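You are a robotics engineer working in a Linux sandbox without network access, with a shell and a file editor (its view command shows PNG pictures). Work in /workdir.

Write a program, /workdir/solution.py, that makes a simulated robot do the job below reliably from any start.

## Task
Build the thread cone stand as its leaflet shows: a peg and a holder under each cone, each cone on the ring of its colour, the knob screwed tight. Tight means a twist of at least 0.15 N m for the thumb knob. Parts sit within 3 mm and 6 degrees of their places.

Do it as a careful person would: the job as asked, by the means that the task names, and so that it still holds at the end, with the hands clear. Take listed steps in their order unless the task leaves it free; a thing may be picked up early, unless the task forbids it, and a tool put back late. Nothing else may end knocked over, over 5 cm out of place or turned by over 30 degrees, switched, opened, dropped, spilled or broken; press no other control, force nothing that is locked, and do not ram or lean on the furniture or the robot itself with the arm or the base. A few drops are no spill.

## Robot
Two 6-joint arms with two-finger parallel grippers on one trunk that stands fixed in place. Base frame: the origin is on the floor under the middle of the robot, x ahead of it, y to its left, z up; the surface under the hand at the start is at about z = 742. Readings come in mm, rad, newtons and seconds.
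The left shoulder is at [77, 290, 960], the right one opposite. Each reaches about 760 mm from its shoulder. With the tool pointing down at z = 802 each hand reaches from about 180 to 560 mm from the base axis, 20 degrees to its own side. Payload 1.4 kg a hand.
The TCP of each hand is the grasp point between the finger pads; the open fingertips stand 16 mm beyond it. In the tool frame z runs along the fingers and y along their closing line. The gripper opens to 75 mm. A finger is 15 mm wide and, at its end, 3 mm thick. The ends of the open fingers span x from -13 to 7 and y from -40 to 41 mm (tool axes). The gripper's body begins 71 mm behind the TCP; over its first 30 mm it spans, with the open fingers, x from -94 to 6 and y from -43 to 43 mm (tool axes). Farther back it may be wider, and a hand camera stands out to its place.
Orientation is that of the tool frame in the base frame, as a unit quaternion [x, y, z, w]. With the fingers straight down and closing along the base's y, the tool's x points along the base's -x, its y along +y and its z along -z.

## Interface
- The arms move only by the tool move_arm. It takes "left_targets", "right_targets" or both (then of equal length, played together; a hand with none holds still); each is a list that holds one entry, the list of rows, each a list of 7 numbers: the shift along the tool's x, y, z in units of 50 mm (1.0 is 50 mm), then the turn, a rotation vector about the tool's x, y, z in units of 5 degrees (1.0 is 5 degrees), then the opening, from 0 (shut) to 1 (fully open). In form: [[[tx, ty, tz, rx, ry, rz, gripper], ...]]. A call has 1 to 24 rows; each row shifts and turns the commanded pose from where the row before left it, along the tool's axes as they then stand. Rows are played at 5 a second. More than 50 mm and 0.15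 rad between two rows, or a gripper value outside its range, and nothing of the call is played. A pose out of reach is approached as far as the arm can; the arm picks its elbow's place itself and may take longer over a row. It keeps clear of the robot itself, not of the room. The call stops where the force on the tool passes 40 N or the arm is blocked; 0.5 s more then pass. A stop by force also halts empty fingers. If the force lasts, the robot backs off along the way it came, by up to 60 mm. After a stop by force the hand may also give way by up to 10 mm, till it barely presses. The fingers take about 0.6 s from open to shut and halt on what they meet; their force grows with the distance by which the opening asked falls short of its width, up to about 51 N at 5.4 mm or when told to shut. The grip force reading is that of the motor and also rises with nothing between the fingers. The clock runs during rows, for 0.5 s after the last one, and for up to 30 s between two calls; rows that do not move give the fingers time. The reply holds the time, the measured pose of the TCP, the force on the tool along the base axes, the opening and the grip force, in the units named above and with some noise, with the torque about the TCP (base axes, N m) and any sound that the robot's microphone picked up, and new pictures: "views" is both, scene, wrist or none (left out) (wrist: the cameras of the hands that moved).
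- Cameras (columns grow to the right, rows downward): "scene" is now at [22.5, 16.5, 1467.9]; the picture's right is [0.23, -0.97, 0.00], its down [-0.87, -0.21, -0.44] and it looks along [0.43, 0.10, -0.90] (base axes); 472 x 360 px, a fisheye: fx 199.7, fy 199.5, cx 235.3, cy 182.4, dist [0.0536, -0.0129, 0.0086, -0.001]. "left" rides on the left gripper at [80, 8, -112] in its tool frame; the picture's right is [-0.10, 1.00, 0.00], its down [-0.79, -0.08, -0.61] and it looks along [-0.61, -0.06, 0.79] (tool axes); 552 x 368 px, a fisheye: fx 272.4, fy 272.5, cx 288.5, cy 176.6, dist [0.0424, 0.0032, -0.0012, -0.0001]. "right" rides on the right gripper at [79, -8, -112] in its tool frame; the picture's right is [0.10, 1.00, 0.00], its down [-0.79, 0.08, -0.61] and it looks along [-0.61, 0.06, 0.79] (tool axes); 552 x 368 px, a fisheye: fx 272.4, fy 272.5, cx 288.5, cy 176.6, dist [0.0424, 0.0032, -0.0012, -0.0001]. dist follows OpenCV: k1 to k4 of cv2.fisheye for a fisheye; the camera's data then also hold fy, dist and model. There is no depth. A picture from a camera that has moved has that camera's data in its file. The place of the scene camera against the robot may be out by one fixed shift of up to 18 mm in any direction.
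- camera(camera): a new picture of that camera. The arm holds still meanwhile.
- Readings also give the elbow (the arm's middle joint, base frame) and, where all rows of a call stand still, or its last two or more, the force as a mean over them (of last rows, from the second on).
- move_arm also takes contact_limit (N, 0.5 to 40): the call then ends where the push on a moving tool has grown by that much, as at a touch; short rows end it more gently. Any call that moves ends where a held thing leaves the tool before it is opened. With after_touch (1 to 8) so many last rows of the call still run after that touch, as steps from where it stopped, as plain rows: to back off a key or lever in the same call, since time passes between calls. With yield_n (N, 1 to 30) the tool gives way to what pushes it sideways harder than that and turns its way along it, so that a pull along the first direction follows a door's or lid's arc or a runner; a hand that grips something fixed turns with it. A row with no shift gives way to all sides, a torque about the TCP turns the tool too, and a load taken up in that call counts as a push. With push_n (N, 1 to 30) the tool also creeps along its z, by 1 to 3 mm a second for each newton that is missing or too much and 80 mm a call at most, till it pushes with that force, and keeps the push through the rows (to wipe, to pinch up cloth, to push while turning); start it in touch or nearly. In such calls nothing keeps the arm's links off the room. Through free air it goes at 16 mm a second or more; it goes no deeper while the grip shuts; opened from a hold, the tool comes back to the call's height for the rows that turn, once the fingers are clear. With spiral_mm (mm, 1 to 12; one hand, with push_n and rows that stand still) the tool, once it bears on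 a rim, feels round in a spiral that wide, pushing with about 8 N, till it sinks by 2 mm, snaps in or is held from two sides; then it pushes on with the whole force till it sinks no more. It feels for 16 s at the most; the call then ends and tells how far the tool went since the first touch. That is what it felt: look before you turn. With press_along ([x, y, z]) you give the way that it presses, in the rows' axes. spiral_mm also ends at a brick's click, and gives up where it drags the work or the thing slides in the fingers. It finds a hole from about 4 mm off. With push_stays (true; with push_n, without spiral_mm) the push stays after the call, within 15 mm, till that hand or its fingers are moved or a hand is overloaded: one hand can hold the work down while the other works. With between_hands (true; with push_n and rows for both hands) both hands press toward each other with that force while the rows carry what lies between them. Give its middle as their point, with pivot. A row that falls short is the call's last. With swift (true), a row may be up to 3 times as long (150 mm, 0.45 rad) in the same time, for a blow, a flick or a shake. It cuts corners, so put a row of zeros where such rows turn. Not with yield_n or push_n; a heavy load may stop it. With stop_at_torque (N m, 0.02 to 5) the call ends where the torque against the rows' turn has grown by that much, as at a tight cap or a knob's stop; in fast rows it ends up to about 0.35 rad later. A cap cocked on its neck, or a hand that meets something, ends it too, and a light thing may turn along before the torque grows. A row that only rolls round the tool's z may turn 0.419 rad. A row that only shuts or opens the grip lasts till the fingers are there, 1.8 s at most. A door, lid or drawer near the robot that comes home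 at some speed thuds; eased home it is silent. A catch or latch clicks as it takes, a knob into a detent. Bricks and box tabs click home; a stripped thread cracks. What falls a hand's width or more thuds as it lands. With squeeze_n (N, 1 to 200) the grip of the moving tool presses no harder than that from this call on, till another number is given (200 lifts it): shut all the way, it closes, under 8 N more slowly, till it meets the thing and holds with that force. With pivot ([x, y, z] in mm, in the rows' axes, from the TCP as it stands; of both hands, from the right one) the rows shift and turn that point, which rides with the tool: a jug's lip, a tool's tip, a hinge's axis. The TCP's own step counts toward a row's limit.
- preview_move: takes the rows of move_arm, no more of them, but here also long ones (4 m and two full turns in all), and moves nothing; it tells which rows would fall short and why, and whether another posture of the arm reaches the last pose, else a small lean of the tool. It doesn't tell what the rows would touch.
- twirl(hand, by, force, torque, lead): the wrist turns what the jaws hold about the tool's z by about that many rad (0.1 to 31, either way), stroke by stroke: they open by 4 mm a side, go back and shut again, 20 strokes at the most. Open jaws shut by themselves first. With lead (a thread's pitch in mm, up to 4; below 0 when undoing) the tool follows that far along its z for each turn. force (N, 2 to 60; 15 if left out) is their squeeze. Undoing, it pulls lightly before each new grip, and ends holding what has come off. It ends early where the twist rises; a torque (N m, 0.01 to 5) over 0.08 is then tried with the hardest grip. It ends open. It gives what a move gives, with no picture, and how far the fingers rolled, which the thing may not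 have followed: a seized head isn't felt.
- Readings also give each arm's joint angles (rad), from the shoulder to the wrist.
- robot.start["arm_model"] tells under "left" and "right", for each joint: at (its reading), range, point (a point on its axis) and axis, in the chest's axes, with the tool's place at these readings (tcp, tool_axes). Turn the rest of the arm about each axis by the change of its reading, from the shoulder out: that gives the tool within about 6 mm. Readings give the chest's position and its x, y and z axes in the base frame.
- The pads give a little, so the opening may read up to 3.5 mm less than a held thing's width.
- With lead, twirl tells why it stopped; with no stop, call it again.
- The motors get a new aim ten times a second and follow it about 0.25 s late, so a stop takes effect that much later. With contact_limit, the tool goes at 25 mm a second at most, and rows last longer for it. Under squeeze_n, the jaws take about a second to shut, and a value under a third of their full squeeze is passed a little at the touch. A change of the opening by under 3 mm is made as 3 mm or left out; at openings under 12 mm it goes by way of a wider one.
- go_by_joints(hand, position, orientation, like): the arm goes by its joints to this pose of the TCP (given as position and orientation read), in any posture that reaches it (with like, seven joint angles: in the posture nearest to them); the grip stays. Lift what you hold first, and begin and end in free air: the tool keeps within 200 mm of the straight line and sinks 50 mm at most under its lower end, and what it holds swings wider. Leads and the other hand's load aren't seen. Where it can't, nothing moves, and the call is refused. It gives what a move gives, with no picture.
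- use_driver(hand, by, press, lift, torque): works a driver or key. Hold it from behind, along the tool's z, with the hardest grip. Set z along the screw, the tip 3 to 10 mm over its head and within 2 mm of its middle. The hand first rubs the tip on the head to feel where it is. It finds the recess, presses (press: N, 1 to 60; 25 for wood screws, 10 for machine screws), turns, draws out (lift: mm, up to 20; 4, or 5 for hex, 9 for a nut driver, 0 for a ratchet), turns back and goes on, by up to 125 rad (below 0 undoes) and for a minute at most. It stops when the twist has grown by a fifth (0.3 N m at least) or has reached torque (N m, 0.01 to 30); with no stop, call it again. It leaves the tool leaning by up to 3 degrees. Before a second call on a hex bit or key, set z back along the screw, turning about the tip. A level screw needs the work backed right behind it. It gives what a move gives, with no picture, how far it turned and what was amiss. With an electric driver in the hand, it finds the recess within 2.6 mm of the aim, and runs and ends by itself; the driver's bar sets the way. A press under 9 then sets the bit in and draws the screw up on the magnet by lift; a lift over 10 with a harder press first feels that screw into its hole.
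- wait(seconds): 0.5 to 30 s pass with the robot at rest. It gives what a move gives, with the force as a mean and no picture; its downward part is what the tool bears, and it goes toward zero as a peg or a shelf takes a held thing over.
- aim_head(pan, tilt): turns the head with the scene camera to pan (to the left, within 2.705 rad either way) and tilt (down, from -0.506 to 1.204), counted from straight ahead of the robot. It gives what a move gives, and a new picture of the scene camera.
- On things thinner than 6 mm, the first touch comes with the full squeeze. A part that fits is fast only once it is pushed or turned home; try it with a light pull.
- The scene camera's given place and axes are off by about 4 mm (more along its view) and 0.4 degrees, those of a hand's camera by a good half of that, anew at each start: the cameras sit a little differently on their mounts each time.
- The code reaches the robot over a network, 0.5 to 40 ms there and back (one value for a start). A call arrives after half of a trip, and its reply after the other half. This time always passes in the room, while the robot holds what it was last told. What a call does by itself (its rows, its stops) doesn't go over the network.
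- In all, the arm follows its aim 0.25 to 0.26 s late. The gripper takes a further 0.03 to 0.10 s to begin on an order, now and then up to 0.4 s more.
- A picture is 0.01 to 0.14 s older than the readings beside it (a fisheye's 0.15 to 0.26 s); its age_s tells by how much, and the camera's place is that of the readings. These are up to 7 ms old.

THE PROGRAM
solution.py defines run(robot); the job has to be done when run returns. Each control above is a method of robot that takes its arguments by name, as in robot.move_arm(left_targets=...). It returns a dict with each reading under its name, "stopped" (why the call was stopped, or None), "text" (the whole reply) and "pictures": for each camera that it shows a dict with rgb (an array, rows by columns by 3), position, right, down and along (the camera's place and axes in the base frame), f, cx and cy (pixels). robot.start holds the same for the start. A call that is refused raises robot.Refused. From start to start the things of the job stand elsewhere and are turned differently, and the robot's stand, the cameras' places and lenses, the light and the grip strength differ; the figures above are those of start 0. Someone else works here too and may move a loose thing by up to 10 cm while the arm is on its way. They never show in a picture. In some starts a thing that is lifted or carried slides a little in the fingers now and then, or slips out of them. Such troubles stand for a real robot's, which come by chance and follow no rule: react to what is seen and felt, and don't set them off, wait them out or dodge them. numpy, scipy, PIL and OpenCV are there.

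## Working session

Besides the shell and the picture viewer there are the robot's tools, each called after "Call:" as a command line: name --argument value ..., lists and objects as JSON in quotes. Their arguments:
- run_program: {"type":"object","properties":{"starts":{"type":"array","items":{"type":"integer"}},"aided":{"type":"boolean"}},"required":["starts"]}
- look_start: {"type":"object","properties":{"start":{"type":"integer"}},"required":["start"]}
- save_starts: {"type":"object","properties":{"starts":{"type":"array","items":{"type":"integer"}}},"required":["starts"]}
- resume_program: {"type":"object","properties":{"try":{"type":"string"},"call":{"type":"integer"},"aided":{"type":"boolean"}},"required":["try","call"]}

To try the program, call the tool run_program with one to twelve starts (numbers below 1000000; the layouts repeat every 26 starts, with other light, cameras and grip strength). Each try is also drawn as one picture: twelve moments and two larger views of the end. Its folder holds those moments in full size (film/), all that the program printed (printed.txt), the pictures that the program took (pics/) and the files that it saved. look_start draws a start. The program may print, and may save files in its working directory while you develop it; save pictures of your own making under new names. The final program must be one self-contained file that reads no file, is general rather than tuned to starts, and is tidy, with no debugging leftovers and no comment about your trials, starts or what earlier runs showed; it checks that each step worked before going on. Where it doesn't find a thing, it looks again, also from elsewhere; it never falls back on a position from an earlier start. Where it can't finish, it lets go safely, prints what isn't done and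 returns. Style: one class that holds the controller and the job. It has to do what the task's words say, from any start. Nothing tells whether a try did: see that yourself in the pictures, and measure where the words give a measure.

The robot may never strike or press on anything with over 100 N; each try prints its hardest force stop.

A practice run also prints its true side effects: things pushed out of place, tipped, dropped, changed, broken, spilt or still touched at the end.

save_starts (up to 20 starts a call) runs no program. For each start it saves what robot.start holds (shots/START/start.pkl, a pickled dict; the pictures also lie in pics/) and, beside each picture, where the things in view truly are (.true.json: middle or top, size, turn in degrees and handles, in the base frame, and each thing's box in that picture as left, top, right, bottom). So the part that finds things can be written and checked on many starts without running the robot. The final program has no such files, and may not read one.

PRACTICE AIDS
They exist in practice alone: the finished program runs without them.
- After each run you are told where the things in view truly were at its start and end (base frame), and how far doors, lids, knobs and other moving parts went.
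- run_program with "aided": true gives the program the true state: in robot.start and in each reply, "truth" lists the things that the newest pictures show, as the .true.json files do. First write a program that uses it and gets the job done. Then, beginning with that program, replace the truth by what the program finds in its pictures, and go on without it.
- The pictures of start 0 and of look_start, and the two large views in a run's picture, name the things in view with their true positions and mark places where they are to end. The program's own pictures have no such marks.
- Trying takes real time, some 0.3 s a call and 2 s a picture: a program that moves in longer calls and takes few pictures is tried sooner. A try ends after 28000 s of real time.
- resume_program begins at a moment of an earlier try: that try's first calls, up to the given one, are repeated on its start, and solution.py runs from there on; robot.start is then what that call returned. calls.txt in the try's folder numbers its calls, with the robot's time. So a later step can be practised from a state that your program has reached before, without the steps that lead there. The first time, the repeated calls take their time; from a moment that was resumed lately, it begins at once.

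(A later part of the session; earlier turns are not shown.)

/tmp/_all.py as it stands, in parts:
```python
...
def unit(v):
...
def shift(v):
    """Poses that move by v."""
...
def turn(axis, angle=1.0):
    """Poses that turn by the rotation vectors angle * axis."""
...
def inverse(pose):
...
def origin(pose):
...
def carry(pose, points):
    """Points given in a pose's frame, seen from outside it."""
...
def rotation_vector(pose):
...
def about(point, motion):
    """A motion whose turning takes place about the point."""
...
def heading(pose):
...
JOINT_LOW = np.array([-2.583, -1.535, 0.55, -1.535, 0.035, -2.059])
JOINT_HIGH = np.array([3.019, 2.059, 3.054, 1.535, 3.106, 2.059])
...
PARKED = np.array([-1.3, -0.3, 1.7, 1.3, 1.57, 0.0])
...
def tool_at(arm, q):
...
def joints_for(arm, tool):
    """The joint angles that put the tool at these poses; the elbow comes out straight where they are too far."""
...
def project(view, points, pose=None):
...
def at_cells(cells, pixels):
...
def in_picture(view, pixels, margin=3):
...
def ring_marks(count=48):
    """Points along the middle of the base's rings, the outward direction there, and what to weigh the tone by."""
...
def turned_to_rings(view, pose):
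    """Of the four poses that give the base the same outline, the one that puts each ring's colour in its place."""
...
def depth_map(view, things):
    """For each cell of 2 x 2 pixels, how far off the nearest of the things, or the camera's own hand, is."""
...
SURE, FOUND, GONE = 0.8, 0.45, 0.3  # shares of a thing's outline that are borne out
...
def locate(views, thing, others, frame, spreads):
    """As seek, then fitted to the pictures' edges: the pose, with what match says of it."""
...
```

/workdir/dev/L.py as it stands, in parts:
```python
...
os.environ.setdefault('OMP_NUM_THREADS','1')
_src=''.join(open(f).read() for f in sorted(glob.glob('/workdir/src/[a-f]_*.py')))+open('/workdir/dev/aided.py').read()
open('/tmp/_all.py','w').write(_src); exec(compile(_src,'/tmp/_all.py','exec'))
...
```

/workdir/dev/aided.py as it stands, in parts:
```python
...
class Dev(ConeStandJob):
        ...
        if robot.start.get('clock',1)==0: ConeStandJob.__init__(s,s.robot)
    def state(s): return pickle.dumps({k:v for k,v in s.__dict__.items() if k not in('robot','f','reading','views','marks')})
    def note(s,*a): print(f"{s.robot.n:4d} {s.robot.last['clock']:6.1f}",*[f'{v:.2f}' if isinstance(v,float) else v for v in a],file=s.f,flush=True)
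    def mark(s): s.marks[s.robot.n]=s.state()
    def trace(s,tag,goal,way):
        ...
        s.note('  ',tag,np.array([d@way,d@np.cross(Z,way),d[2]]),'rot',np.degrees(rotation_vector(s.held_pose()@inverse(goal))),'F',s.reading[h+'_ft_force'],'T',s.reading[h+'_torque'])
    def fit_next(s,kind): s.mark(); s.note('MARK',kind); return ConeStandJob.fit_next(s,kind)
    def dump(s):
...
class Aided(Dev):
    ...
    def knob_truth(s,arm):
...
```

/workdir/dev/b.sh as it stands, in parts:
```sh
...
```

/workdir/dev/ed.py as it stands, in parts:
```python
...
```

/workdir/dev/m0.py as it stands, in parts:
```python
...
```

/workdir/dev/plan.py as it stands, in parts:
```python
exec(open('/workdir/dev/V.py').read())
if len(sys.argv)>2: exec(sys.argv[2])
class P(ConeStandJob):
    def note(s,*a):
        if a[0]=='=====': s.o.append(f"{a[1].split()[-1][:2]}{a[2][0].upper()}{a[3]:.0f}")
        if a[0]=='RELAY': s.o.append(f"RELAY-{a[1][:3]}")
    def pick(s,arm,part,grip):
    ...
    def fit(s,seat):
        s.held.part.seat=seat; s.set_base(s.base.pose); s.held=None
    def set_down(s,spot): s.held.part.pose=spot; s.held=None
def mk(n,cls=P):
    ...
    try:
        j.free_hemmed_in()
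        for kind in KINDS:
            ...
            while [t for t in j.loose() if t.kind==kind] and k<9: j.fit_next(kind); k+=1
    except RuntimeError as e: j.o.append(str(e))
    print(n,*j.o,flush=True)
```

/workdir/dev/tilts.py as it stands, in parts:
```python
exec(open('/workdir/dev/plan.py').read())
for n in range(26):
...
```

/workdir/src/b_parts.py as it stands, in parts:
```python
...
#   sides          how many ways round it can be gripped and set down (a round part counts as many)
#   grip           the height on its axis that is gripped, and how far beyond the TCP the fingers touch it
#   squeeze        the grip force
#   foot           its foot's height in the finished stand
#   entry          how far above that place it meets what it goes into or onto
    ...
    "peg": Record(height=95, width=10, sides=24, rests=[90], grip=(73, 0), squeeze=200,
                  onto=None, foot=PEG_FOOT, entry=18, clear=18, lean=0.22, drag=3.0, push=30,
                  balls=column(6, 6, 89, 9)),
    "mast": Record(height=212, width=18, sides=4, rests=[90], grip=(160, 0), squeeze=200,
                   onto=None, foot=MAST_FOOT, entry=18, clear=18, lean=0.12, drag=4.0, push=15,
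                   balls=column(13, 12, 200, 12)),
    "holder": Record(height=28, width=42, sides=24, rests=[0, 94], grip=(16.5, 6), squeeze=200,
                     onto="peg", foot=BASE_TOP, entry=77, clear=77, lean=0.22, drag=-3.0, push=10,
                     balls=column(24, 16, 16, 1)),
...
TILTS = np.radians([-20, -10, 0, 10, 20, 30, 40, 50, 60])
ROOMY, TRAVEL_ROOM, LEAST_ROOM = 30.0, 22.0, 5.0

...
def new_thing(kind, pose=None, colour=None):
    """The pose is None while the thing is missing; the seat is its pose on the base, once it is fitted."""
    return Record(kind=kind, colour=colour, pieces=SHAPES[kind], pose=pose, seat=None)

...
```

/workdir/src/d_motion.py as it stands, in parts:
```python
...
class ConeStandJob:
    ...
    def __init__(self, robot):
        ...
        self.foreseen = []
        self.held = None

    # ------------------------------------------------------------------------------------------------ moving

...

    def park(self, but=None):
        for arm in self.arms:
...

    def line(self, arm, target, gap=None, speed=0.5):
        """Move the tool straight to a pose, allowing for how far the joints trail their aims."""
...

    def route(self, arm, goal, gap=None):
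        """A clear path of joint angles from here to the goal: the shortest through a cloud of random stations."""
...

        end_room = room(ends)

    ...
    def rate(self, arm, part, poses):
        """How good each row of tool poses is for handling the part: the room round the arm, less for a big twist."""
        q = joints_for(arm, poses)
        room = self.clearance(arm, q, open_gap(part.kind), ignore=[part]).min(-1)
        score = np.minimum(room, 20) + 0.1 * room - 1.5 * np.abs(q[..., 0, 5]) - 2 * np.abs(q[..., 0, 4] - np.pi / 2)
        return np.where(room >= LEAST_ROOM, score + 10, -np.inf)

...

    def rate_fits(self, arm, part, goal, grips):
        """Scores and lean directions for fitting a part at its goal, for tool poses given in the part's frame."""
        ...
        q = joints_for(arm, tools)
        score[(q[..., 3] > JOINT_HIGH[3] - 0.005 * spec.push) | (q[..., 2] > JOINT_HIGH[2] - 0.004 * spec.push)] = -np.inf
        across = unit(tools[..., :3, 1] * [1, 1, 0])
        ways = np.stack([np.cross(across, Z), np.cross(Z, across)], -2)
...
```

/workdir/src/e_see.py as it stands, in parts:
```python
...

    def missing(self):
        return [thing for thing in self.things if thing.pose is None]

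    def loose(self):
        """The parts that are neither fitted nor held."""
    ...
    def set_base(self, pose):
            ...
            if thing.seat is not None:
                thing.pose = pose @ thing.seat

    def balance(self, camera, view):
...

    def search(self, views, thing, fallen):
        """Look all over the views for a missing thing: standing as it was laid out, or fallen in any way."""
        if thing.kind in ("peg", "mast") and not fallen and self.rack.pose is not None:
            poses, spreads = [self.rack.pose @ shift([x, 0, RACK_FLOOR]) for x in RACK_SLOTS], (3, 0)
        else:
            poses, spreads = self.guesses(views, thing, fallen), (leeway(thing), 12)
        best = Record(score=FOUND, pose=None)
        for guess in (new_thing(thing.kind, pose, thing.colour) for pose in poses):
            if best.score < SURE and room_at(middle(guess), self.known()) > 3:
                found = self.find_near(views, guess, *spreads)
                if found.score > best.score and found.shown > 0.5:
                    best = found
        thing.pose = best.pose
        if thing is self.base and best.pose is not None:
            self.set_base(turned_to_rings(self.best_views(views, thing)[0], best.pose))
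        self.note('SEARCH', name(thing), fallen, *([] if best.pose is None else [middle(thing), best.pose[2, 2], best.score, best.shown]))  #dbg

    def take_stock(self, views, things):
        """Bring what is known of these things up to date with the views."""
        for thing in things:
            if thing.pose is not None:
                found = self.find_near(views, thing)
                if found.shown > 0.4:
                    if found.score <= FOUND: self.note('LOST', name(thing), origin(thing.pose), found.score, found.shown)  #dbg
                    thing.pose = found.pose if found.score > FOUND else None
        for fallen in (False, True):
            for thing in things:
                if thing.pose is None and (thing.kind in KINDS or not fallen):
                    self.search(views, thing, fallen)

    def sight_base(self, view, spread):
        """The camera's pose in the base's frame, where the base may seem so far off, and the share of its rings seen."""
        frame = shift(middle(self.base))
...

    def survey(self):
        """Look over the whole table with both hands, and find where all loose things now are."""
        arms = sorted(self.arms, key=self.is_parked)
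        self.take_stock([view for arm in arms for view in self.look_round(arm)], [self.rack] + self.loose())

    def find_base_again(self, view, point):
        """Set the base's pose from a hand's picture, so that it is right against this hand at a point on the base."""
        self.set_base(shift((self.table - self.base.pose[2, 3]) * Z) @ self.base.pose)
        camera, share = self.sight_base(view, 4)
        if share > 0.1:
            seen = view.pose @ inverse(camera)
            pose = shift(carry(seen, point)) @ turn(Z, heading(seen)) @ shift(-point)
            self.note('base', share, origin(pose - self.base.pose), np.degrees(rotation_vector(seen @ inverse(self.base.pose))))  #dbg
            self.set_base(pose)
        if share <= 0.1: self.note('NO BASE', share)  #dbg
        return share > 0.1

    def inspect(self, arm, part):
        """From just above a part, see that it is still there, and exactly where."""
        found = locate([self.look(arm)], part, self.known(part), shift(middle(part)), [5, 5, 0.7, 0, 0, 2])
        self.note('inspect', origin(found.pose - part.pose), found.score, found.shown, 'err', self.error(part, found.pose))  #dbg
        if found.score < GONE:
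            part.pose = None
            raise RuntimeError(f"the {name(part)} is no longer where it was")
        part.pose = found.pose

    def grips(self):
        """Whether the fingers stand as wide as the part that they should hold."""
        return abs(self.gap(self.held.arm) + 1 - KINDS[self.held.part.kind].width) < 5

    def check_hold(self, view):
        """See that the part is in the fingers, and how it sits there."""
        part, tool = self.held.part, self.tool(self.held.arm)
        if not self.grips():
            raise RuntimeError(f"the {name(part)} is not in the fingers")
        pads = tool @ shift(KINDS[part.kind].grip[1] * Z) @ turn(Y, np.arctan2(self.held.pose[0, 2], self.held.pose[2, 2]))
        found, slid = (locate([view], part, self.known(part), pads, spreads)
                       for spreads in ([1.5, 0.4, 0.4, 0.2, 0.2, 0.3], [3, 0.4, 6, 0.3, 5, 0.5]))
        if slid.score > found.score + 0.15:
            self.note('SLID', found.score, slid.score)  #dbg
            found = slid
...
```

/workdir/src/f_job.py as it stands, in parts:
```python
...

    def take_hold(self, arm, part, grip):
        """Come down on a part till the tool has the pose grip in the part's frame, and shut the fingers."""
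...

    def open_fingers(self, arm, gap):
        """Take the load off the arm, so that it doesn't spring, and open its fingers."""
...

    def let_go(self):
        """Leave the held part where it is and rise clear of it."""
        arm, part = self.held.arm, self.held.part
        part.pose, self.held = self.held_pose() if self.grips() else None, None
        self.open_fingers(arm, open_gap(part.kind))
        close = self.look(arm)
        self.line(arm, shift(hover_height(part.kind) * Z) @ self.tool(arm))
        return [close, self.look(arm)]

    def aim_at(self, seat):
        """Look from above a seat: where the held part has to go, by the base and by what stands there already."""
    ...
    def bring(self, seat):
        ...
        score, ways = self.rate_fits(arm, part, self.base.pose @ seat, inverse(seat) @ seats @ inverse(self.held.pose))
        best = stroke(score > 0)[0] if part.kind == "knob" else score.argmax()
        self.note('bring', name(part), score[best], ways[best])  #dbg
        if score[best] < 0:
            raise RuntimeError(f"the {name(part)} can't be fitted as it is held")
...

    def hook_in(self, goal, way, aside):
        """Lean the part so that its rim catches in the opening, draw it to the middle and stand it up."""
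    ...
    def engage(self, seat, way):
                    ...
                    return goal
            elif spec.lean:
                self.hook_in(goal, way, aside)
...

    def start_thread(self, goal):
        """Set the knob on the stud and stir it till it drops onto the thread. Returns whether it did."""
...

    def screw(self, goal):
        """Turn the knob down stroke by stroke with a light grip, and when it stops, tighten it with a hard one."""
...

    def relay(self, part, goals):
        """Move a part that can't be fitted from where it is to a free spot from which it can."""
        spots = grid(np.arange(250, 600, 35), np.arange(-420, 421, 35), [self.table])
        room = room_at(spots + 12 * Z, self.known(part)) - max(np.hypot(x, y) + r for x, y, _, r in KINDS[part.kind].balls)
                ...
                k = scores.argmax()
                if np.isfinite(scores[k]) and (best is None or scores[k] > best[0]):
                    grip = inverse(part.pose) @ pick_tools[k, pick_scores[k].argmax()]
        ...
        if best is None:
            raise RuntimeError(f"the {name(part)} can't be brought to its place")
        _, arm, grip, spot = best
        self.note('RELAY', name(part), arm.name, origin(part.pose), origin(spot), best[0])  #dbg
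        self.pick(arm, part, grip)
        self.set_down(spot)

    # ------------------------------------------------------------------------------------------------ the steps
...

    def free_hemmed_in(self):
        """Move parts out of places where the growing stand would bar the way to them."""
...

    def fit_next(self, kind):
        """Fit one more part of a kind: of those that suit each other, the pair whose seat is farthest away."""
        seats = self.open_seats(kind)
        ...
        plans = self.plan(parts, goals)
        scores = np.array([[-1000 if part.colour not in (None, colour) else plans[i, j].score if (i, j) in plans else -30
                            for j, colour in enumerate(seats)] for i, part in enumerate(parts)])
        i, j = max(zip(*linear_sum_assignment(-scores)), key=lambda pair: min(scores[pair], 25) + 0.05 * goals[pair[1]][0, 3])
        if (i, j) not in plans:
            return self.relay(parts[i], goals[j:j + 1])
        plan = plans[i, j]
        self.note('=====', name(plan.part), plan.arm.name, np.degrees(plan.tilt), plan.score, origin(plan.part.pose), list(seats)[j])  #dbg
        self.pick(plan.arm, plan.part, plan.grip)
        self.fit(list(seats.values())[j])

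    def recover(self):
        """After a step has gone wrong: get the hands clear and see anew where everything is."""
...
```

```bash
cd /workdir; cp -r src /workdir/dev/src_026; cat > /tmp/e.py <<'E'
import sys; sys.path.insert(0,'/workdir/dev')
from ed import *
f='src/b_parts.py'
sub(f,'''#   grip           the height''','''#   rests          the angles, in degrees from upright, at which it can lie on a table
#   grip           the height''')
sub(f,'''#   foot           its foot's''','''#   onto           the fitted part that it is aimed at, where that can stand a little off its place
#   foot           its foot's''')
sub(f,"lean=0.22, drag=3.0, push=30","lean=0.22, drag=5.5, push=30")
sub(f,"lean=0.12, drag=4.0, push=15","lean=0.12, drag=5.0, push=15")
sub(f,"lean=0.22, drag=-3.0, push=10","lean=0.22, drag=-4.0, push=10")
sub(f,'''ROOMY, TRAVEL''','''STEEP = 0.6  # a tool that tilts by more than this can't push hard
NEAR_MISSES = [(0, 0), (-2, 0), (0, 1.5), (0, -1.5), (3, 0), (-5, 0), (0, 3), (0, -3)]  # along the drag, and across it
ROOMY, TRAVEL''')
sub(f,'''    """The pose is None while the thing is missing; the seat is its pose on the base, once it is fitted."""
    return Record(kind=kind, colour=colour, pieces=SHAPES[kind], pose=pose, seat=None)''','''    """The pose is None while the thing is missing. A part has a seat on the base once it is started; then it goes home."""
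    return Record(kind=kind, colour=colour, pieces=SHAPES[kind], pose=pose, seat=None, home=False)''')

f='src/d_motion.py'
between(f,'''    def park(self''','''    def line(self''','''    def go(self, arm, goal, gap=None):
        """Take an arm to these joint angles, round all that is known and high over what may have been moved."""
        loaded = self.holds(arm)
        width = KINDS[self.held.part.kind].width if loaded else gap or arm.gap

        def room(q):
            return self.clearance(arm, q, width, loaded, other_joints=self.joints(self.other(arm)))

        def over(q):
            lowest = origin(tool_at(arm, q) @ (self.held.pose if loaded else shift(16 * Z)))[2]
            lifts = np.arange(self.table + 140 - lowest, 10, -20)
            raised = joints_for(arm, shift(np.outer(np.r_[lifts, 0], Z)) @ tool_at(arm, q))
            return raised[:-1][np.diff(room(raised)[[-1, *range(len(lifts))]]).cumsum() > -3][:1]

        start = np.clip(self.joints(arm), JOINT_LOW + arm.offsets + 0.02, JOINT_HIGH + arm.offsets - 0.02)
        stations = [start, *over(start), *over(goal), goal]
        self.follow(arm, np.vstack([self.route(arm, a, b, room) for a, b in zip(stations, stations[1:])]), gap)

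    def park(self, but=None):
        for arm in self.arms:
            if arm is not but and not self.is_parked(arm):
                self.go(arm, PARKED)

    def travel(self, arm, goal, gap=None):
        """As go, with the other arm out of the way."""
        self.park(but=arm)
        self.go(arm, goal, gap)

''')
sub(f,'''            return raised[:-1][np.diff(room(raised)[[-1, *range(len(lifts))]]).cumsum() > -3][:1]
''','''            rooms = room(raised)
            return raised[:-1][rooms[:-1] > min(rooms[-1], TRAVEL_ROOM) - 3][:1]
''')
between(f,'''    def route(self''','''        end_room = room''','''    def route(self, arm, start, goal, room):
        """A clear path of joint angles from start to goal: the shortest through a cloud of random stations."""
        ends = np.array([start, goal])
''')
sub(f,'''the room round the arm, less for a big twist."""''','''the room round the arm, less for a big twist.

        It is below zero where the room is too tight to plan on, and endlessly so where there is none.
        """''')
sub(f,"return np.where(room >= LEAST_ROOM, score + 10, -np.inf)","return np.select([room >= LEAST_ROOM, room > 0], [score + 10, score - 50], -np.inf)")

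f='src/e_see.py'
between(f,'''    def missing(self''','''    def loose(''','')
sub(f,'''                thing.pose = pose @ thing.seat
''','''                thing.pose = None if pose is None else pose @ thing.seat @ shift(thing.proud * Z)
''')
sub('src/b_parts.py',"seat=None, home=False)","seat=None, proud=0.0, home=False)")
sub('src/b_parts.py','''    """The pose is None while the thing is missing. A part has a seat on the base once it is started; then it goes home."""''','''    """The pose is None while a thing is missing. A part that is started has a seat, and stands proud of it till home."""''')
between(f,'''    def search(self''','''    def sight_base(''','''    def search(self, views, thing, fallen):
        """Look all over the views for a missing thing: standing as it was laid out, or fallen in any way."""
        if thing.kind in ("peg", "mast") and not fallen and self.rack.pose is not None:
            poses, spreads = [self.rack.pose @ shift([x, 0, RACK_FLOOR]) for x in RACK_SLOTS], (3, 0)
        else:
            poses, spreads = self.guesses(views, thing, fallen), (leeway(thing), 12)
        best = Record(score=FOUND, pose=None)
        for guess in (new_thing(thing.kind, pose, thing.colour) for pose in poses):
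            if best.score < SURE and room_at(middle(guess), self.known()) > 3:
                found = self.find_near(views, guess, *spreads)
                if found.score > best.score and found.shown > 0.5:
                    best = found
        thing.pose = best.pose
        if thing is self.base and best.pose is not None:
            self.set_base(turned_to_rings(self.best_views(views, thing)[0], best.pose))
        self.note('SEARCH', name(thing), fallen, *([] if best.pose is None else [middle(thing), best.pose[2, 2], best.score, best.shown]))  #dbg

    def take_stock(self, views, things):
        """Bring what is known of these things up to date with the views."""
        for thing in things:
            if thing.pose is not None:
                found = self.find_near(views, thing)
                if found.shown > 0.4:
                    if found.score <= FOUND: self.note('LOST', name(thing), origin(thing.pose), found.score, found.shown)  #dbg
                    thing.pose = found.pose if found.score > FOUND else None
        self.set_base(self.base.pose)
        for fallen in (False, True):
            for thing in things:
                if thing.pose is None and (thing.kind in KINDS or not fallen):
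                    self.search(views, thing, fallen)

''')
between(f,'''    def survey(self''','''    def grips(''','''    def survey(self):
        """Look over the whole table with both hands, and find where all loose things now are."""
        arms = [self.held.arm] if self.held else sorted(self.arms, key=self.is_parked)
        self.take_stock([view for arm in arms for view in self.look_round(arm)], [self.base, self.rack] + self.loose())
        if self.base.pose is None:
            raise RuntimeError("the base is nowhere to be seen")

    def find_base_again(self, view, point):
        """Set the base's pose from a hand's picture, so that it is right against this hand at a point on the base."""
        self.set_base(shift((self.table - self.base.pose[2, 3]) * Z) @ self.base.pose)
        rings = carry(self.base.pose, ring_marks()[0])
        pixels, hidden = project(view, rings), depth_map(view, self.known(self.base))
        due = np.mean(in_picture(view, pixels, 15) & (at_cells(hidden, pixels) > np.linalg.norm(rings - origin(view.pose), axis=1)))
        for spread in (4, 15):
            camera, share = self.sight_base(view, spread)
            if share > max(0.1, 0.3 * due):
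                seen = view.pose @ inverse(camera)
                pose = shift(carry(seen, point)) @ turn(Z, heading(seen)) @ shift(-point)
                self.note('base', share, due, origin(pose - self.base.pose), np.degrees(rotation_vector(seen @ inverse(self.base.pose))))  #dbg
                return self.set_base(pose)
            self.note('NO BASE', share, due)  #dbg
            if due < 0.35:
                return
        raise RuntimeError("the base is no longer where it was")

    def inspect(self, arm, part):
        """From just above a loose part, see that it is still there, and exactly where."""
        found = locate([self.look(arm)], part, self.known(part), shift(middle(part)), [4.5, 4.5, 2.5, 0, 0, 2])
        self.note('inspect', origin(found.pose - part.pose), found.score, found.shown, 'err', self.error(part, found.pose))  #dbg
        if found.score < GONE:
            part.pose = None
            raise RuntimeError(f"the {name(part)} is no longer where it was")
        part.pose = found.pose

    def see_seated(self, views, part):
        """Whether a part shows at its seat. If it does, note how far it stands proud."""
        self.find_base_again(views[-1], origin(part.seat))
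        found = locate(views, part, self.known(part), part.pose, [0.7, 0.7, 4, 1.5, 1.5, 2])
        self.note('VERIFY', name(part), part.proud, origin(found.pose - self.base.pose @ part.seat), found.score, found.shown, 'true', self.true_seat(part, part.seat))  #dbg
        if found.score > GONE:
            part.pose, part.proud = found.pose, max(origin(found.pose - self.base.pose @ part.seat)[2], 0)
        return found.score > GONE

''')
sub(f,"([1.5, 0.4, 0.4, 0.2, 0.2, 0.3],","([0.8, 0.5, 0.5, 0.2, 0.2, 0.3],")

f='src/f_job.py'
between(f,'''    def take_hold(''','''    def open_fingers(''','''    def hover_over(self, arm, part, grip):
        self.travel(arm, joints_for(arm, shift(hover_height(part.kind) * Z) @ part.pose @ grip), open_gap(part.kind))

    def take_hold(self, arm, part, grip, squeeze):
        """Come down on a part till the tool has the pose grip in the part's frame, and shut the fingers."""
        self.line(arm, shift(8 * Z) @ part.pose @ grip)
        self.line(arm, part.pose @ grip, speed=0.2)
        self.settle(arm, part.pose @ grip)
        self.move(arm, gap=0, hold=3, squeeze_n=squeeze)
        off = origin(inverse(self.tool(arm)) @ part.pose @ grip)
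        self.held = Record(arm=arm, part=part, pose=shift(off * [1, 0, 1]) @ inverse(grip))
        self.note('gripped', off, self.gap(arm), self.reading[arm.name + '_grip_force'])  #dbg
        if not self.grips():
            raise RuntimeError(f"the fingers missed the {name(part)}")

    def pick(self, arm, part, grip):
        """Take a part and lift it clear."""
        self.hover_over(arm, part, grip)
        self.inspect(arm, part)
        self.take_hold(arm, part, grip, KINDS[part.kind].squeeze)
        self.line(arm, shift(35 * Z) @ self.tool(arm), speed=0.3)
        self.check_hold(self.look(arm))

''')
between(f,'''    def let_go(''','''    def aim_at(''','''    def let_go(self):
        """Leave the held part where it is and rise clear of it. Returns views of it from below and from above."""
        arm, part = self.held.arm, self.held.part
        part.pose, self.held = self.held_pose(), None
        self.open_fingers(arm, open_gap(part.kind))
        close = self.look(arm)
        self.line(arm, shift(hover_height(part.kind) * Z) @ self.tool(arm))
        return [close, self.look(arm)]

''')
sub(f,"stroke(score > 0)[0] if part.kind == \"knob\" else","stroke(score > 0)[0] if part.kind == \"knob\" and score.max() > 0 else")
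sub(f,"        if score[best] < 0:","        if np.isinf(score[best]):")
between(f,'''    def hook_in(''','''    def start_thread(''','''    def hook_in(self, goal, way):
        """Lean the part so that its rim catches in the opening, draw it to the middle and stand it up.

        Returns how much higher than expected it touched.
        """
        spec, arm, across = KINDS[self.held.part.kind], self.held.arm, np.cross(Z, way)
        mouth, draw = shift(spec.entry * Z) @ goal, np.sign(spec.drag) * way

        def at(height, along, lean):
            return shift(height * Z + along * draw) @ about(origin(mouth), turn(across, lean * spec.lean)) @ mouth

        back, tool = -abs(spec.drag), inverse(self.held.pose)
        self.line(arm, at(spec.clear - spec.entry + 12, back, 1) @ tool, speed=0.4)
        self.settle(arm, at(spec.clear - spec.entry + 12, back, 1) @ tool, 2.5)
        self.line(arm, at(5, back, 1) @ tool, speed=0.2)
        self.settle(arm, at(5, back, 1) @ tool, 1.2)
        self.trace('hover', mouth, draw)  #dbg
        self.bear([(at(z, back, 1), -push * Z) for z, push in ((3, 0), (1, 0), (0, 0.8), (0, 1.6), (0, 2.5))])
        self.trace('touch', mouth, draw)  #dbg
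        touch = np.clip(self.height_over(mouth), -3, 8)
        mouth = shift(touch * Z) @ mouth
        for force, push in ((0.8, 2), (1.2, 2), (1.6, 2), (2, 1.8), (2.3, 1.6)):
            off = origin(self.held_pose() - mouth)
            if off[2] < -3 or off @ draw > 8:
                break
            toward = unit(max(1 - off @ draw, 2.5) * draw - off @ across * across)
            self.bear([(at(-1, 0, 1), force * (toward + side * across) - push * Z) for side in (0, 0.5, -0.5, 0)])
            self.trace(f'drag {force}', mouth, draw)  #dbg
        self.bear([(at(-1 - 3 * share, 0, 1 - share), (1 - share) * draw - 3 * Z) for share in np.arange(1, 7) / 6])
        self.trace('upright', mouth, draw)  #dbg
        return touch

    def press(self, goal, push):
        """Press the part down with a force, rocking it a little so that it can't jam."""
        here = shift(max(self.height_over(goal), -5) * Z) @ goal
        rocks = turn(Z, np.arange(7) * 1.2)[:, :3, 0] * np.array([0.5, 1, 1, 1, 1, 0.5, 0])[:, None]
        stopped = self.bear([(here, force * (0.1 * rock - Z)) for rock, force in zip(rocks, np.linspace(push - 3, push, 7))])
        self.trace(f'push {push:.0f}', goal, X)  #dbg
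        return stopped

    def is_started(self, goal):
        """Whether the part has gone in: it sinks well under a light push, or else it withstands a light pull."""
        entry = KINDS[self.held.part.kind].entry
        for push in (6, 9):
            if self.height_over(goal) > entry - 8:
                self.press(goal, push)
        height = self.height_over(goal)
        if entry - 8 < height < entry - 1.5:
            self.bear([(shift(height * Z) @ goal, pull * Z) for pull in (-6, -3, 0, 1.5, 2.5)])
            self.trace('pull', goal, X)  #dbg
            return self.height_over(goal) < height + 2
        return height <= entry - 8

    def push_home(self, goal):
        """Press the part into its place with a force that grows till it is there. Returns whether it got there."""
        most = KINDS[self.held.part.kind].push if self.held.pose[2, 2] < -np.cos(STEEP) else 10
        for push in range(10, most + 1, 5):
            before = self.height_over(goal)
            if self.press(goal, push) or before < 3 or before - 2 < self.height_over(goal) < 6:
                break
        here = shift(origin(self.held_pose() - goal)) @ goal
        self.bear([(here, -force * Z) for force in np.linspace(push, 1, push // 4 + 1)[1:]])
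        self.trace('eased', goal, X)  #dbg
        return before < 3 or before - 2 < origin(here - goal)[2] < 6

    def slide_down(self, goal):
        """Lower the part along its peg."""
        start = origin(self.held_pose() - goal)
        self.bear([(shift([*start[:2], z]) @ goal, -Z) for z in np.linspace(start[2], 2, int(abs(start[2]) / 8) + 2)[1:]])
        self.trace('slid', goal, X)  #dbg

    def engage(self, seat, way):
        """Get the held part started in or on what takes it. Returns its goal."""
        arm, part = self.held.arm, self.held.part
        spec = KINDS[part.kind]
        for along, aside in NEAR_MISSES:
            goal = self.aim_at(seat)
            tried = shift(along * (np.sign(spec.drag) or 0.5) * way + aside * np.cross(Z, way)) @ goal
            if part.kind == "knob":
                started = self.start_thread(tried)
            elif part.kind == "cone":
                self.settle(arm, shift((spec.clear + 22) * Z) @ tried @ inverse(self.held.pose))
                self.line(arm, shift(10 * Z) @ tried @ inverse(self.held.pose))
                started = self.is_started(goal)
            else:
                goal = shift(self.hook_in(tried, way) * Z) @ goal
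                started = self.is_started(goal)
            if started:
                return goal
            self.note('MISSED')  #dbg
            arm.lag = np.zeros(6)
            self.line(arm, shift((spec.clear + 22) * Z) @ goal @ inverse(self.held.pose))
        raise RuntimeError(f"the {name(part)} did not go in")

    def leave(self, goal, felt_home):
        """Let go of a part at its seat. It is home if it felt so and looks so."""
        part = self.held.part
        part.proud = 0.0 if felt_home else max(self.height_over(goal), 0)
        part.home = self.see_seated(self.let_go(), part) and felt_home and part.proud < 4

    def fit(self, seat):
        """Start the held part in its seat on the base, and send it home if this grip allows."""
        part = self.held.part
        seat, way = self.bring(seat)
        goal = self.engage(seat, way)
        part.seat, part.proud = seat, self.height_over(goal)
        if part.kind == "knob":
            self.turn_down(goal, 0, self.stroke_end(goal))
        elif KINDS[part.kind].entry > 20:
            self.slide_down(goal)
        self.leave(goal, part.kind != "knob" and self.push_home(goal))

    def finish(self, part):
        """Take a better grip on a part that is started, and push or screw it home."""
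        options = []
        for arm in self.arms:
            for tilt, grips in zip(TILTS, grip_poses(part.kind, TILTS)):
                scores = self.rate_fits(arm, part, self.base.pose @ part.seat, grips, leaning=False)[0]
                first, count = stroke(scores > 0) if part.kind == "knob" else (scores.argmax(), 0)
                options.append((scores[first] + 5 * count - 10 * abs(tilt - 0.2) - 30 * (tilt > STEEP), arm, grips[first]))
        score, arm, grip = max(options, key=lambda option: option[0])
        self.note('===== FINISH', name(part), arm.name, np.degrees(np.arctan2(grip[0, 2], -grip[2, 2])), score)  #dbg
        if np.isinf(score):
            raise RuntimeError(f"the {name(part)} is out of reach at its seat")
        self.hover_over(arm, part, grip)
        if not self.see_seated([self.look(arm)], part):
            part.pose = part.seat = None
            raise RuntimeError(f"the {name(part)} is not at its seat")
        goal = self.base.pose @ part.seat
        part.pose = shift(carry(part.pose, origin(grip)) - carry(goal, origin(grip))) @ goal
        if part.kind == "knob":
            goal = shift(origin(part.pose - goal) * [1, 1, 0]) @ goal
            self.take_hold(arm, part, grip, LIGHT_GRIP)
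            self.leave(goal, self.screw(goal, grip))
        else:
            self.take_hold(arm, part, grip, KINDS[part.kind].squeeze)
            self.leave(goal, self.push_home(goal))

''')
between(f,'''    def screw(''','''    def set_down(''','''    def stroke_end(self, goal):
        """How far the hand can turn the knob clockwise from its goal."""
        angles = np.arange(0, -5, -0.13)
        scores = self.rate_fits(self.held.arm, self.held.part, goal, turn(Z, angles) @ inverse(self.held.pose))[0]
        return angles[np.argmin(np.r_[scores[1:] > 0, False])]

    def turn_down(self, goal, start, end):
        here = shift(self.height_over(goal) * Z) @ goal
        self.bear([(here @ turn(Z, angle), -3 * Z) for angle in np.linspace(start, end, int((start - end) / 0.13) + 2)[1:]])
        self.trace('turned', goal @ turn(Z, end), X)  #dbg

    def screw(self, goal, grip):
        """Turn the knob down stroke by stroke with a light grip, then tighten it with a hard one, if it can be."""
        arm, end, stiff = self.held.arm, self.stroke_end(goal), False
        for _ in range(int(50 / max(-end, 0.8)) + 4):
            angle = 0.0
            while angle > end and not (stiff and self.twist() >= TIGHT):
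                step = end if not stiff else -0.035 if self.twist() > STIFF else -0.1
                self.turn_down(goal, angle, angle + step)
                angle += step
            if stiff and self.twist() >= TIGHT:
                return True
            stiff = self.twist() > STIFF
            self.open_fingers(arm, 46)
            self.follow(arm, joints_for(arm, shift(3 * Z) @ goal @ turn(Z, np.linspace(end, 0, 12)[1:]) @ grip))
            self.settle(arm, shift(3 * Z) @ goal @ grip, 1)
            self.knob_truth(arm)  #dbg
            self.move(arm, gap=0, hold=3, squeeze_n=KINDS["knob"].squeeze if stiff else LIGHT_GRIP)
            if not self.grips():
                break
        return False

''')
sub(f,'''        self.pick(arm, part, grip)
        self.set_down(spot)
''','''        self.errand = lambda: self.set_down(spot)
        self.pick(arm, part, grip)
''')
sub(f,'''        self.pick(plan.arm, plan.part, plan.grip)
        self.fit(list(seats.values())[j])
''','''        self.errand = lambda: self.fit(list(seats.values())[j])
        self.pick(plan.arm, plan.part, plan.grip)
''')
between(f,'''    def free_hemmed_in(''','''    def fit_next(''','''    def hemmed_in(self, kind):
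        """Loose parts for later steps that can be reached now, but no more once the stand has grown."""
        for part in self.loose():
            if part.kind not in ("peg", "mast", kind) and part.pose is not None and np.linalg.norm(origin(part.pose - self.base.pose)) < 250:
                self.foreseen = self.still_to_come(part.kind)
                then = max(self.rate_picks(arm, part, part.pose)[0].max() for arm in self.arms)
                self.foreseen = []
                if then < 0 <= max(self.rate_picks(arm, part, part.pose)[0].max() for arm in self.arms):
                    yield part

''')
sub(f,'''    def fit_next(self, kind):
        """Fit one more part''','''    def fetch(self, kind):
        """Pick one more part''')
sub(f,"plans[i, j].score if (i, j) in plans else -30","plans[i, j].score if (i, j) in plans else -100")
sub(f,'''        if (i, j) not in plans:
            return self.relay(parts[i], goals[j:j + 1])
''','''        if scores[i, j] < 0 and self.relay(parts[i]):
            return
        if (i, j) not in plans:
            raise RuntimeError(f"the {name(parts[i])} can't be brought to its place")
''')
sub(f,'''    def relay(self, part, goals):
        """Move a part that can't be fitted from where it is to a free spot from which it can."""
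''','''    def relay(self, part):
        """Pick a part that can't be fitted from where it is, for a free spot from which it can; if there is one."""
        goals = [self.base.pose @ seat for colour, seat in self.open_seats(part.kind).items() if part.colour in (None, colour)]
''')
sub(f,'''            raise RuntimeError(f"the {name(part)} can't be brought to its place")
        _, arm''','''            return False
        _, arm''')
sub(f,'''        self.errand = lambda: self.set_down(spot)
        self.pick(arm, part, grip)
''','''        self.errand = lambda: self.set_down(spot)
        self.pick(arm, part, grip)
        return True
''')
sub(f,"if np.isfinite(scores[k]) and (best is None","if np.isfinite(scores[k]) and onward > 0 and (best is None")
between(f,'''    def recover(''',None,'''    def undone(self):
        """The parts that are not yet home, in the leaflet's order."""
        return [thing for kind in KINDS for thing in self.things if thing.kind == kind and not thing.home]

    def next_step(self):
        started = [part for part in self.undone() if part.seat is not None]
        if self.held:
            self.errand()
        elif started:
            self.finish(started[0])
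        elif not any(self.relay(part) for part in self.hemmed_in(self.undone()[0].kind)):
            self.fetch(self.undone()[0].kind)

    def free_hand(self):
        """Open a hand that has lost its part, or whose part is started at its seat."""
        if self.held and self.held.part.seat is not None:
            self.let_go()
        elif self.held and not self.grips():
            self.open_fingers(self.held.arm, open_gap(self.held.part.kind))
            self.held.part.pose = self.held = None

    def build(self):
        """Go through the steps. After a mishap, see anew where everything is and go on from there."""
        self.get_bearings()
        for _ in range(MOST_MISHAPS):
            try:
                self.free_hand()
                self.survey()
                self.report()  #dbg
                while self.undone():
                    self.next_step()
                return
            except (RuntimeError, self.robot.Refused) as trouble:
                self.note('TROUBLE', trouble)  #dbg
                print(f"Looking again, because {trouble}.")

    def run(self):
        for stage in (self.build, self.free_hand, self.park):
            try:
                stage()
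            except (RuntimeError, self.robot.Refused) as trouble:
                print(f"Stopped, because {trouble}.")
        print("Not in place: " + ", ".join(map(name, self.undone())) if self.undone() else "The stand is built.")
''')
sub('src/b_parts.py','''TILTS = ''','''LIGHT_GRIP = 10  # with this the fingers slip round the knob when it has come down
MOST_MISHAPS = 5
TILTS = ''')
f='src/d_motion.py'
sub(f,"def rate_fits(self, arm, part, goal, grips):","def rate_fits(self, arm, part, goal, grips, leaning=True):")
sub(f,"        if spec.lean:","        if spec.lean and leaning:")
sub(f,'''        score[(q[..., 3] > JOINT_HIGH[3] - 0.005 * spec.push) | (q[..., 2] > JOINT_HIGH[2] - 0.004 * spec.push)] = -np.inf
''','''        push = np.where(tools[..., 2, 2] < -np.cos(STEEP), spec.push, min(spec.push, 10))
        score[(q[..., 3] > JOINT_HIGH[3] - 0.005 * push) | (q[..., 2] > JOINT_HIGH[2] - 0.004 * push)] -= 60
''')
sub(f,'''        self.held = None

''','''        self.held = self.errand = None

''')
f='dev/aided.py'
sub(f,"'views','marks')","'views','marks','errand')")
sub(f,"    def fit_next(s,kind): s.mark(); s.note('MARK',kind); return ConeStandJob.fit_next(s,kind)","""    def next_step(s):
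        if not s.held: s.mark(); s.note('MARK')
        if s.robot.last['clock']>s.LIMIT: raise SystemExit
        return ConeStandJob.next_step(s)
    LIMIT=1800""")
open('/workdir/dev/m0.py','w').write("def main(job): job.run()\n")
f='dev/plan.py'
between(f,"        j.free_hemmed_in()","    except Runtime","""        k=0
        while j.undone() and k<50: j.next_step(); k+=1
""")
sub(f,"s.held.part.seat=seat;","s.held.part.seat=seat; s.held.part.home=not(s.held.part.kind=='knob' or s.held.part.kind=='peg' and s.held.pose[2,2]>-.8);")
sub(f,"    def set_down(","""    def hover_over(s,arm,part,grip): part.home=True; raise KeyError
    def finish(s,part):
        try: ConeStandJob.finish(s,part)
        except KeyError: pass
    def set_down(""")
sub(f,"        if a[0]=='RELAY'","        if a[0]=='===== FINISH': s.o.append(f'F{a[2][0].upper()}{a[3]:.0f}/{a[4]:.0f}')\n        if a[0]=='RELAY'")
sub('src/f_job.py',"np.degrees(np.arctan2(grip[0, 2], -grip[2, 2]))","np.degrees(np.arctan2(-grip[2, 0], -grip[2, 2]))")
E
python /tmp/e.py; (python dev/plan.py "range(13)" > /tmp/a.txt 2>&1 & python dev/plan.py "range(13,26)" > /tmp/b.txt 2>&1; wait); cat /tmp/a.txt /tmp/b.txt
```

```text
0 peL10 peL10 peL0 peL-10 maL10 hoL-20 hoL20 hoL40 hoR40 coL50 coR60 coR-20 coR40 crR30 knL10 FL20/83
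1 peL40 FR30/30 peL50 FR20/31 peL20 peL40 FR10/33 maR50 hoR0 hoR40 hoL30 hoL50(7) coR20 coR40 coR10 RELAY-gre coL60 crR20 knL50(6) FR30/67
2 peL30 peL60 FR30/29 peL30 peL10 maL50 hoR50(7) hoR40 hoL40 hoL50(7) coR60 coR30 coR40 RELAY-red coL60 crR30 knL40 FR30/43
3 peR30 peR40 FR10/33 peR40 FR10/33 peR0 maR20 hoR-20 hoR20(11) hoL40 hoR40 coR20 coR10 coR0 coR0 crR10 knR40(8) FR30/81
4 peL30 peL-10 peL20 peL10 maL30 hoR20(11) hoL40 hoR40 hoL40 coR-10 coR40 coR40 RELAY-blu coL60 crR20 knL30 FR30/71
5 RELAY-hol(8) peL40 FR10/33 peL50(9) FR10/33 peR50 FR10/33 peL30 maL50 hoR20 hoR40 hoL40 hoL40 coR20 coR10 coR40 coR40 crR10 knR20 FR20/78
6 peL30 peL50(9) FR10/33 peL10 peL20 maL30 hoL-20 hoR40 hoL40 hoL30 coR20 coR10 coR10 coR40 crR20 knL30 FR30/76
7 RELAY-kno(13) peL20 peL0 peL10 peL50 FL10/33 maL20 hoR40 hoL40 hoL-20(14) hoL40 coR10 coR20 coR40 coR0 crR20 knR20 FR20/74
8 peL30 peL50(10) FR10/33 peL30 peL20 maL30 hoR20 hoR0(11) hoR40 hoL40 coR10 coR10 coR40 RELAY-blu coR10 crR10 knL30 FR20/83
9 peL40(12) FR10/33 peL50 FR10/33 peL60 FR10/33 peL40 FR10/33 maL50 hoR40 hoL50(7) hoL40 hoR40 coR10 coR10 coR-20 coR40 crR10 knR20 FR20/75
10 peL20 peL40 FR20/31 peL20 peL50 FR10/33 maL40 hoL40 hoR-10 hoR40 hoL40 coR-20 coL60 coR30 coR40 crR30 knL30 FR30/57
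11 RELAY-hol(12) peL0 peL50 FR10/33 peL0 peL10 maL20 hoL-20 hoR40 hoL40 hoR40 coR20 coR10 coR10 coR40 crR-20 knL20 FL30/76
12 peL30 peL20 peL50 FL10/32 peL10 maL30 hoL40 hoR40 hoL40 hoR50(7) coL50 coR40 coR60 coR50 crL30 knL30 FL30/67
13 peL20 peL0 peL0 peL10 maL20 hoL20 hoL40 hoR40 hoL40 coR50 coL40 coR40 coR60 crR20 knL20 FL30/76
14 peL30 peL50(9) FR10/33 peL20 peL20 maR30 hoL40(15) hoR-20 hoL40 hoR40 coR10 coR0 coR-10 coR30 crR0 knR30 FR0/107
15 peL30 peL-10(7) peL10 peL10 maL30 hoL-20 hoR40 hoL40 coR60 coL-20 coR40 coL40 crL40 knL30 FL30/58
16 peL20 peL10 peL10 peL-10 maL20 hoL40 hoR50(7) hoR40 hoL40 coR60 coL50 coL10 coR50 crR40 knL20 FL20/62
17 peL40(14) FL20/31 peL30(15) peL0 peL30 maL30 hoL-20 hoR40(12) hoL40 hoR40 coL60 coR-20 coL40 coR40 crL30 knL20 FL30/67
18 peL10 peL50 FR20/31 peL10 peL10 maL30 hoR-20 hoL40 hoR40 hoL40 coR50 coL50 coR50 RELAY-gre coL60 crR30 knL20 FL30/57
19 peL30 peL60 FR10/33 peL10 peL20 maL40 hoR20 hoL40(12) hoR40 hoL50(7) coL60 coR20 coR20 coR40 crR30 knL40 FR30/67
20 peL20 peL50(10) FR10/33 peL10 peL10 maL30 hoL-20 hoR40 hoL40 hoR40 coR50 coL60 coR40 RELAY-blu coL60 crL20 knL40 FL30/71
21 peL20 peL30 peL0 peL20 maL30 hoL40 hoR20 hoL40 hoR40 coR60 coR10 coR30 RELAY-blu coL60 crL30 knL30 FR30/67
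22 peL10 peL10 peL0 peL-10 maL10 hoR30(11) hoL40 hoL40 hoL40 coL20 coL50 coL10 coR-20 crR30 knL-10(13) FL20/78
23 peL50(12) FR10/33 peL60 FR10/32 peR60 FR10/33 peL40 FR10/33 maL50 hoR-20 hoR40 hoL40 hoR40 coR10 coR0 coR0 RELAY-yel coR10 crR10 knL50(5) FR30/81
24 peL10 peL50 FR10/33 peL20 peL10 maL30 hoL40 hoL40 hoL20 hoR50(7) coR20 coR0 coR0 coR30 crR-20 knR40 FR20/78
25 peL20 peL0 peL10 peL-10 maL20 hoL-10 hoL40 hoR40 hoL40 coL20 coL50 coR40 coR50 crL40 knL20 FL30/76
```

```bash
cd /workdir; cat > /tmp/e.py <<'E'
import sys; sys.path.insert(0,'/workdir/dev')
from ed import *
f='src/f_job.py'
sub('src/b_parts.py',"proud=0.0, home=False)","proud=0.0, home=False, tries=0)")
sub(f,'''        elif started:
            self.finish(started[0])
''','''        elif started and started[0].tries < 3:
            started[0].tries += 1
            self.finish(started[0])
        elif started:
            print(f"The {name(started[0])} goes no farther, and may not be home.")
            started[0].home = True
''')
E
python /tmp/e.py; sh dev/b.sh dev/m0.py; python -m pyflakes solution.py 2>&1 | head
```

```text
python3.13: No module named pyflakes
```

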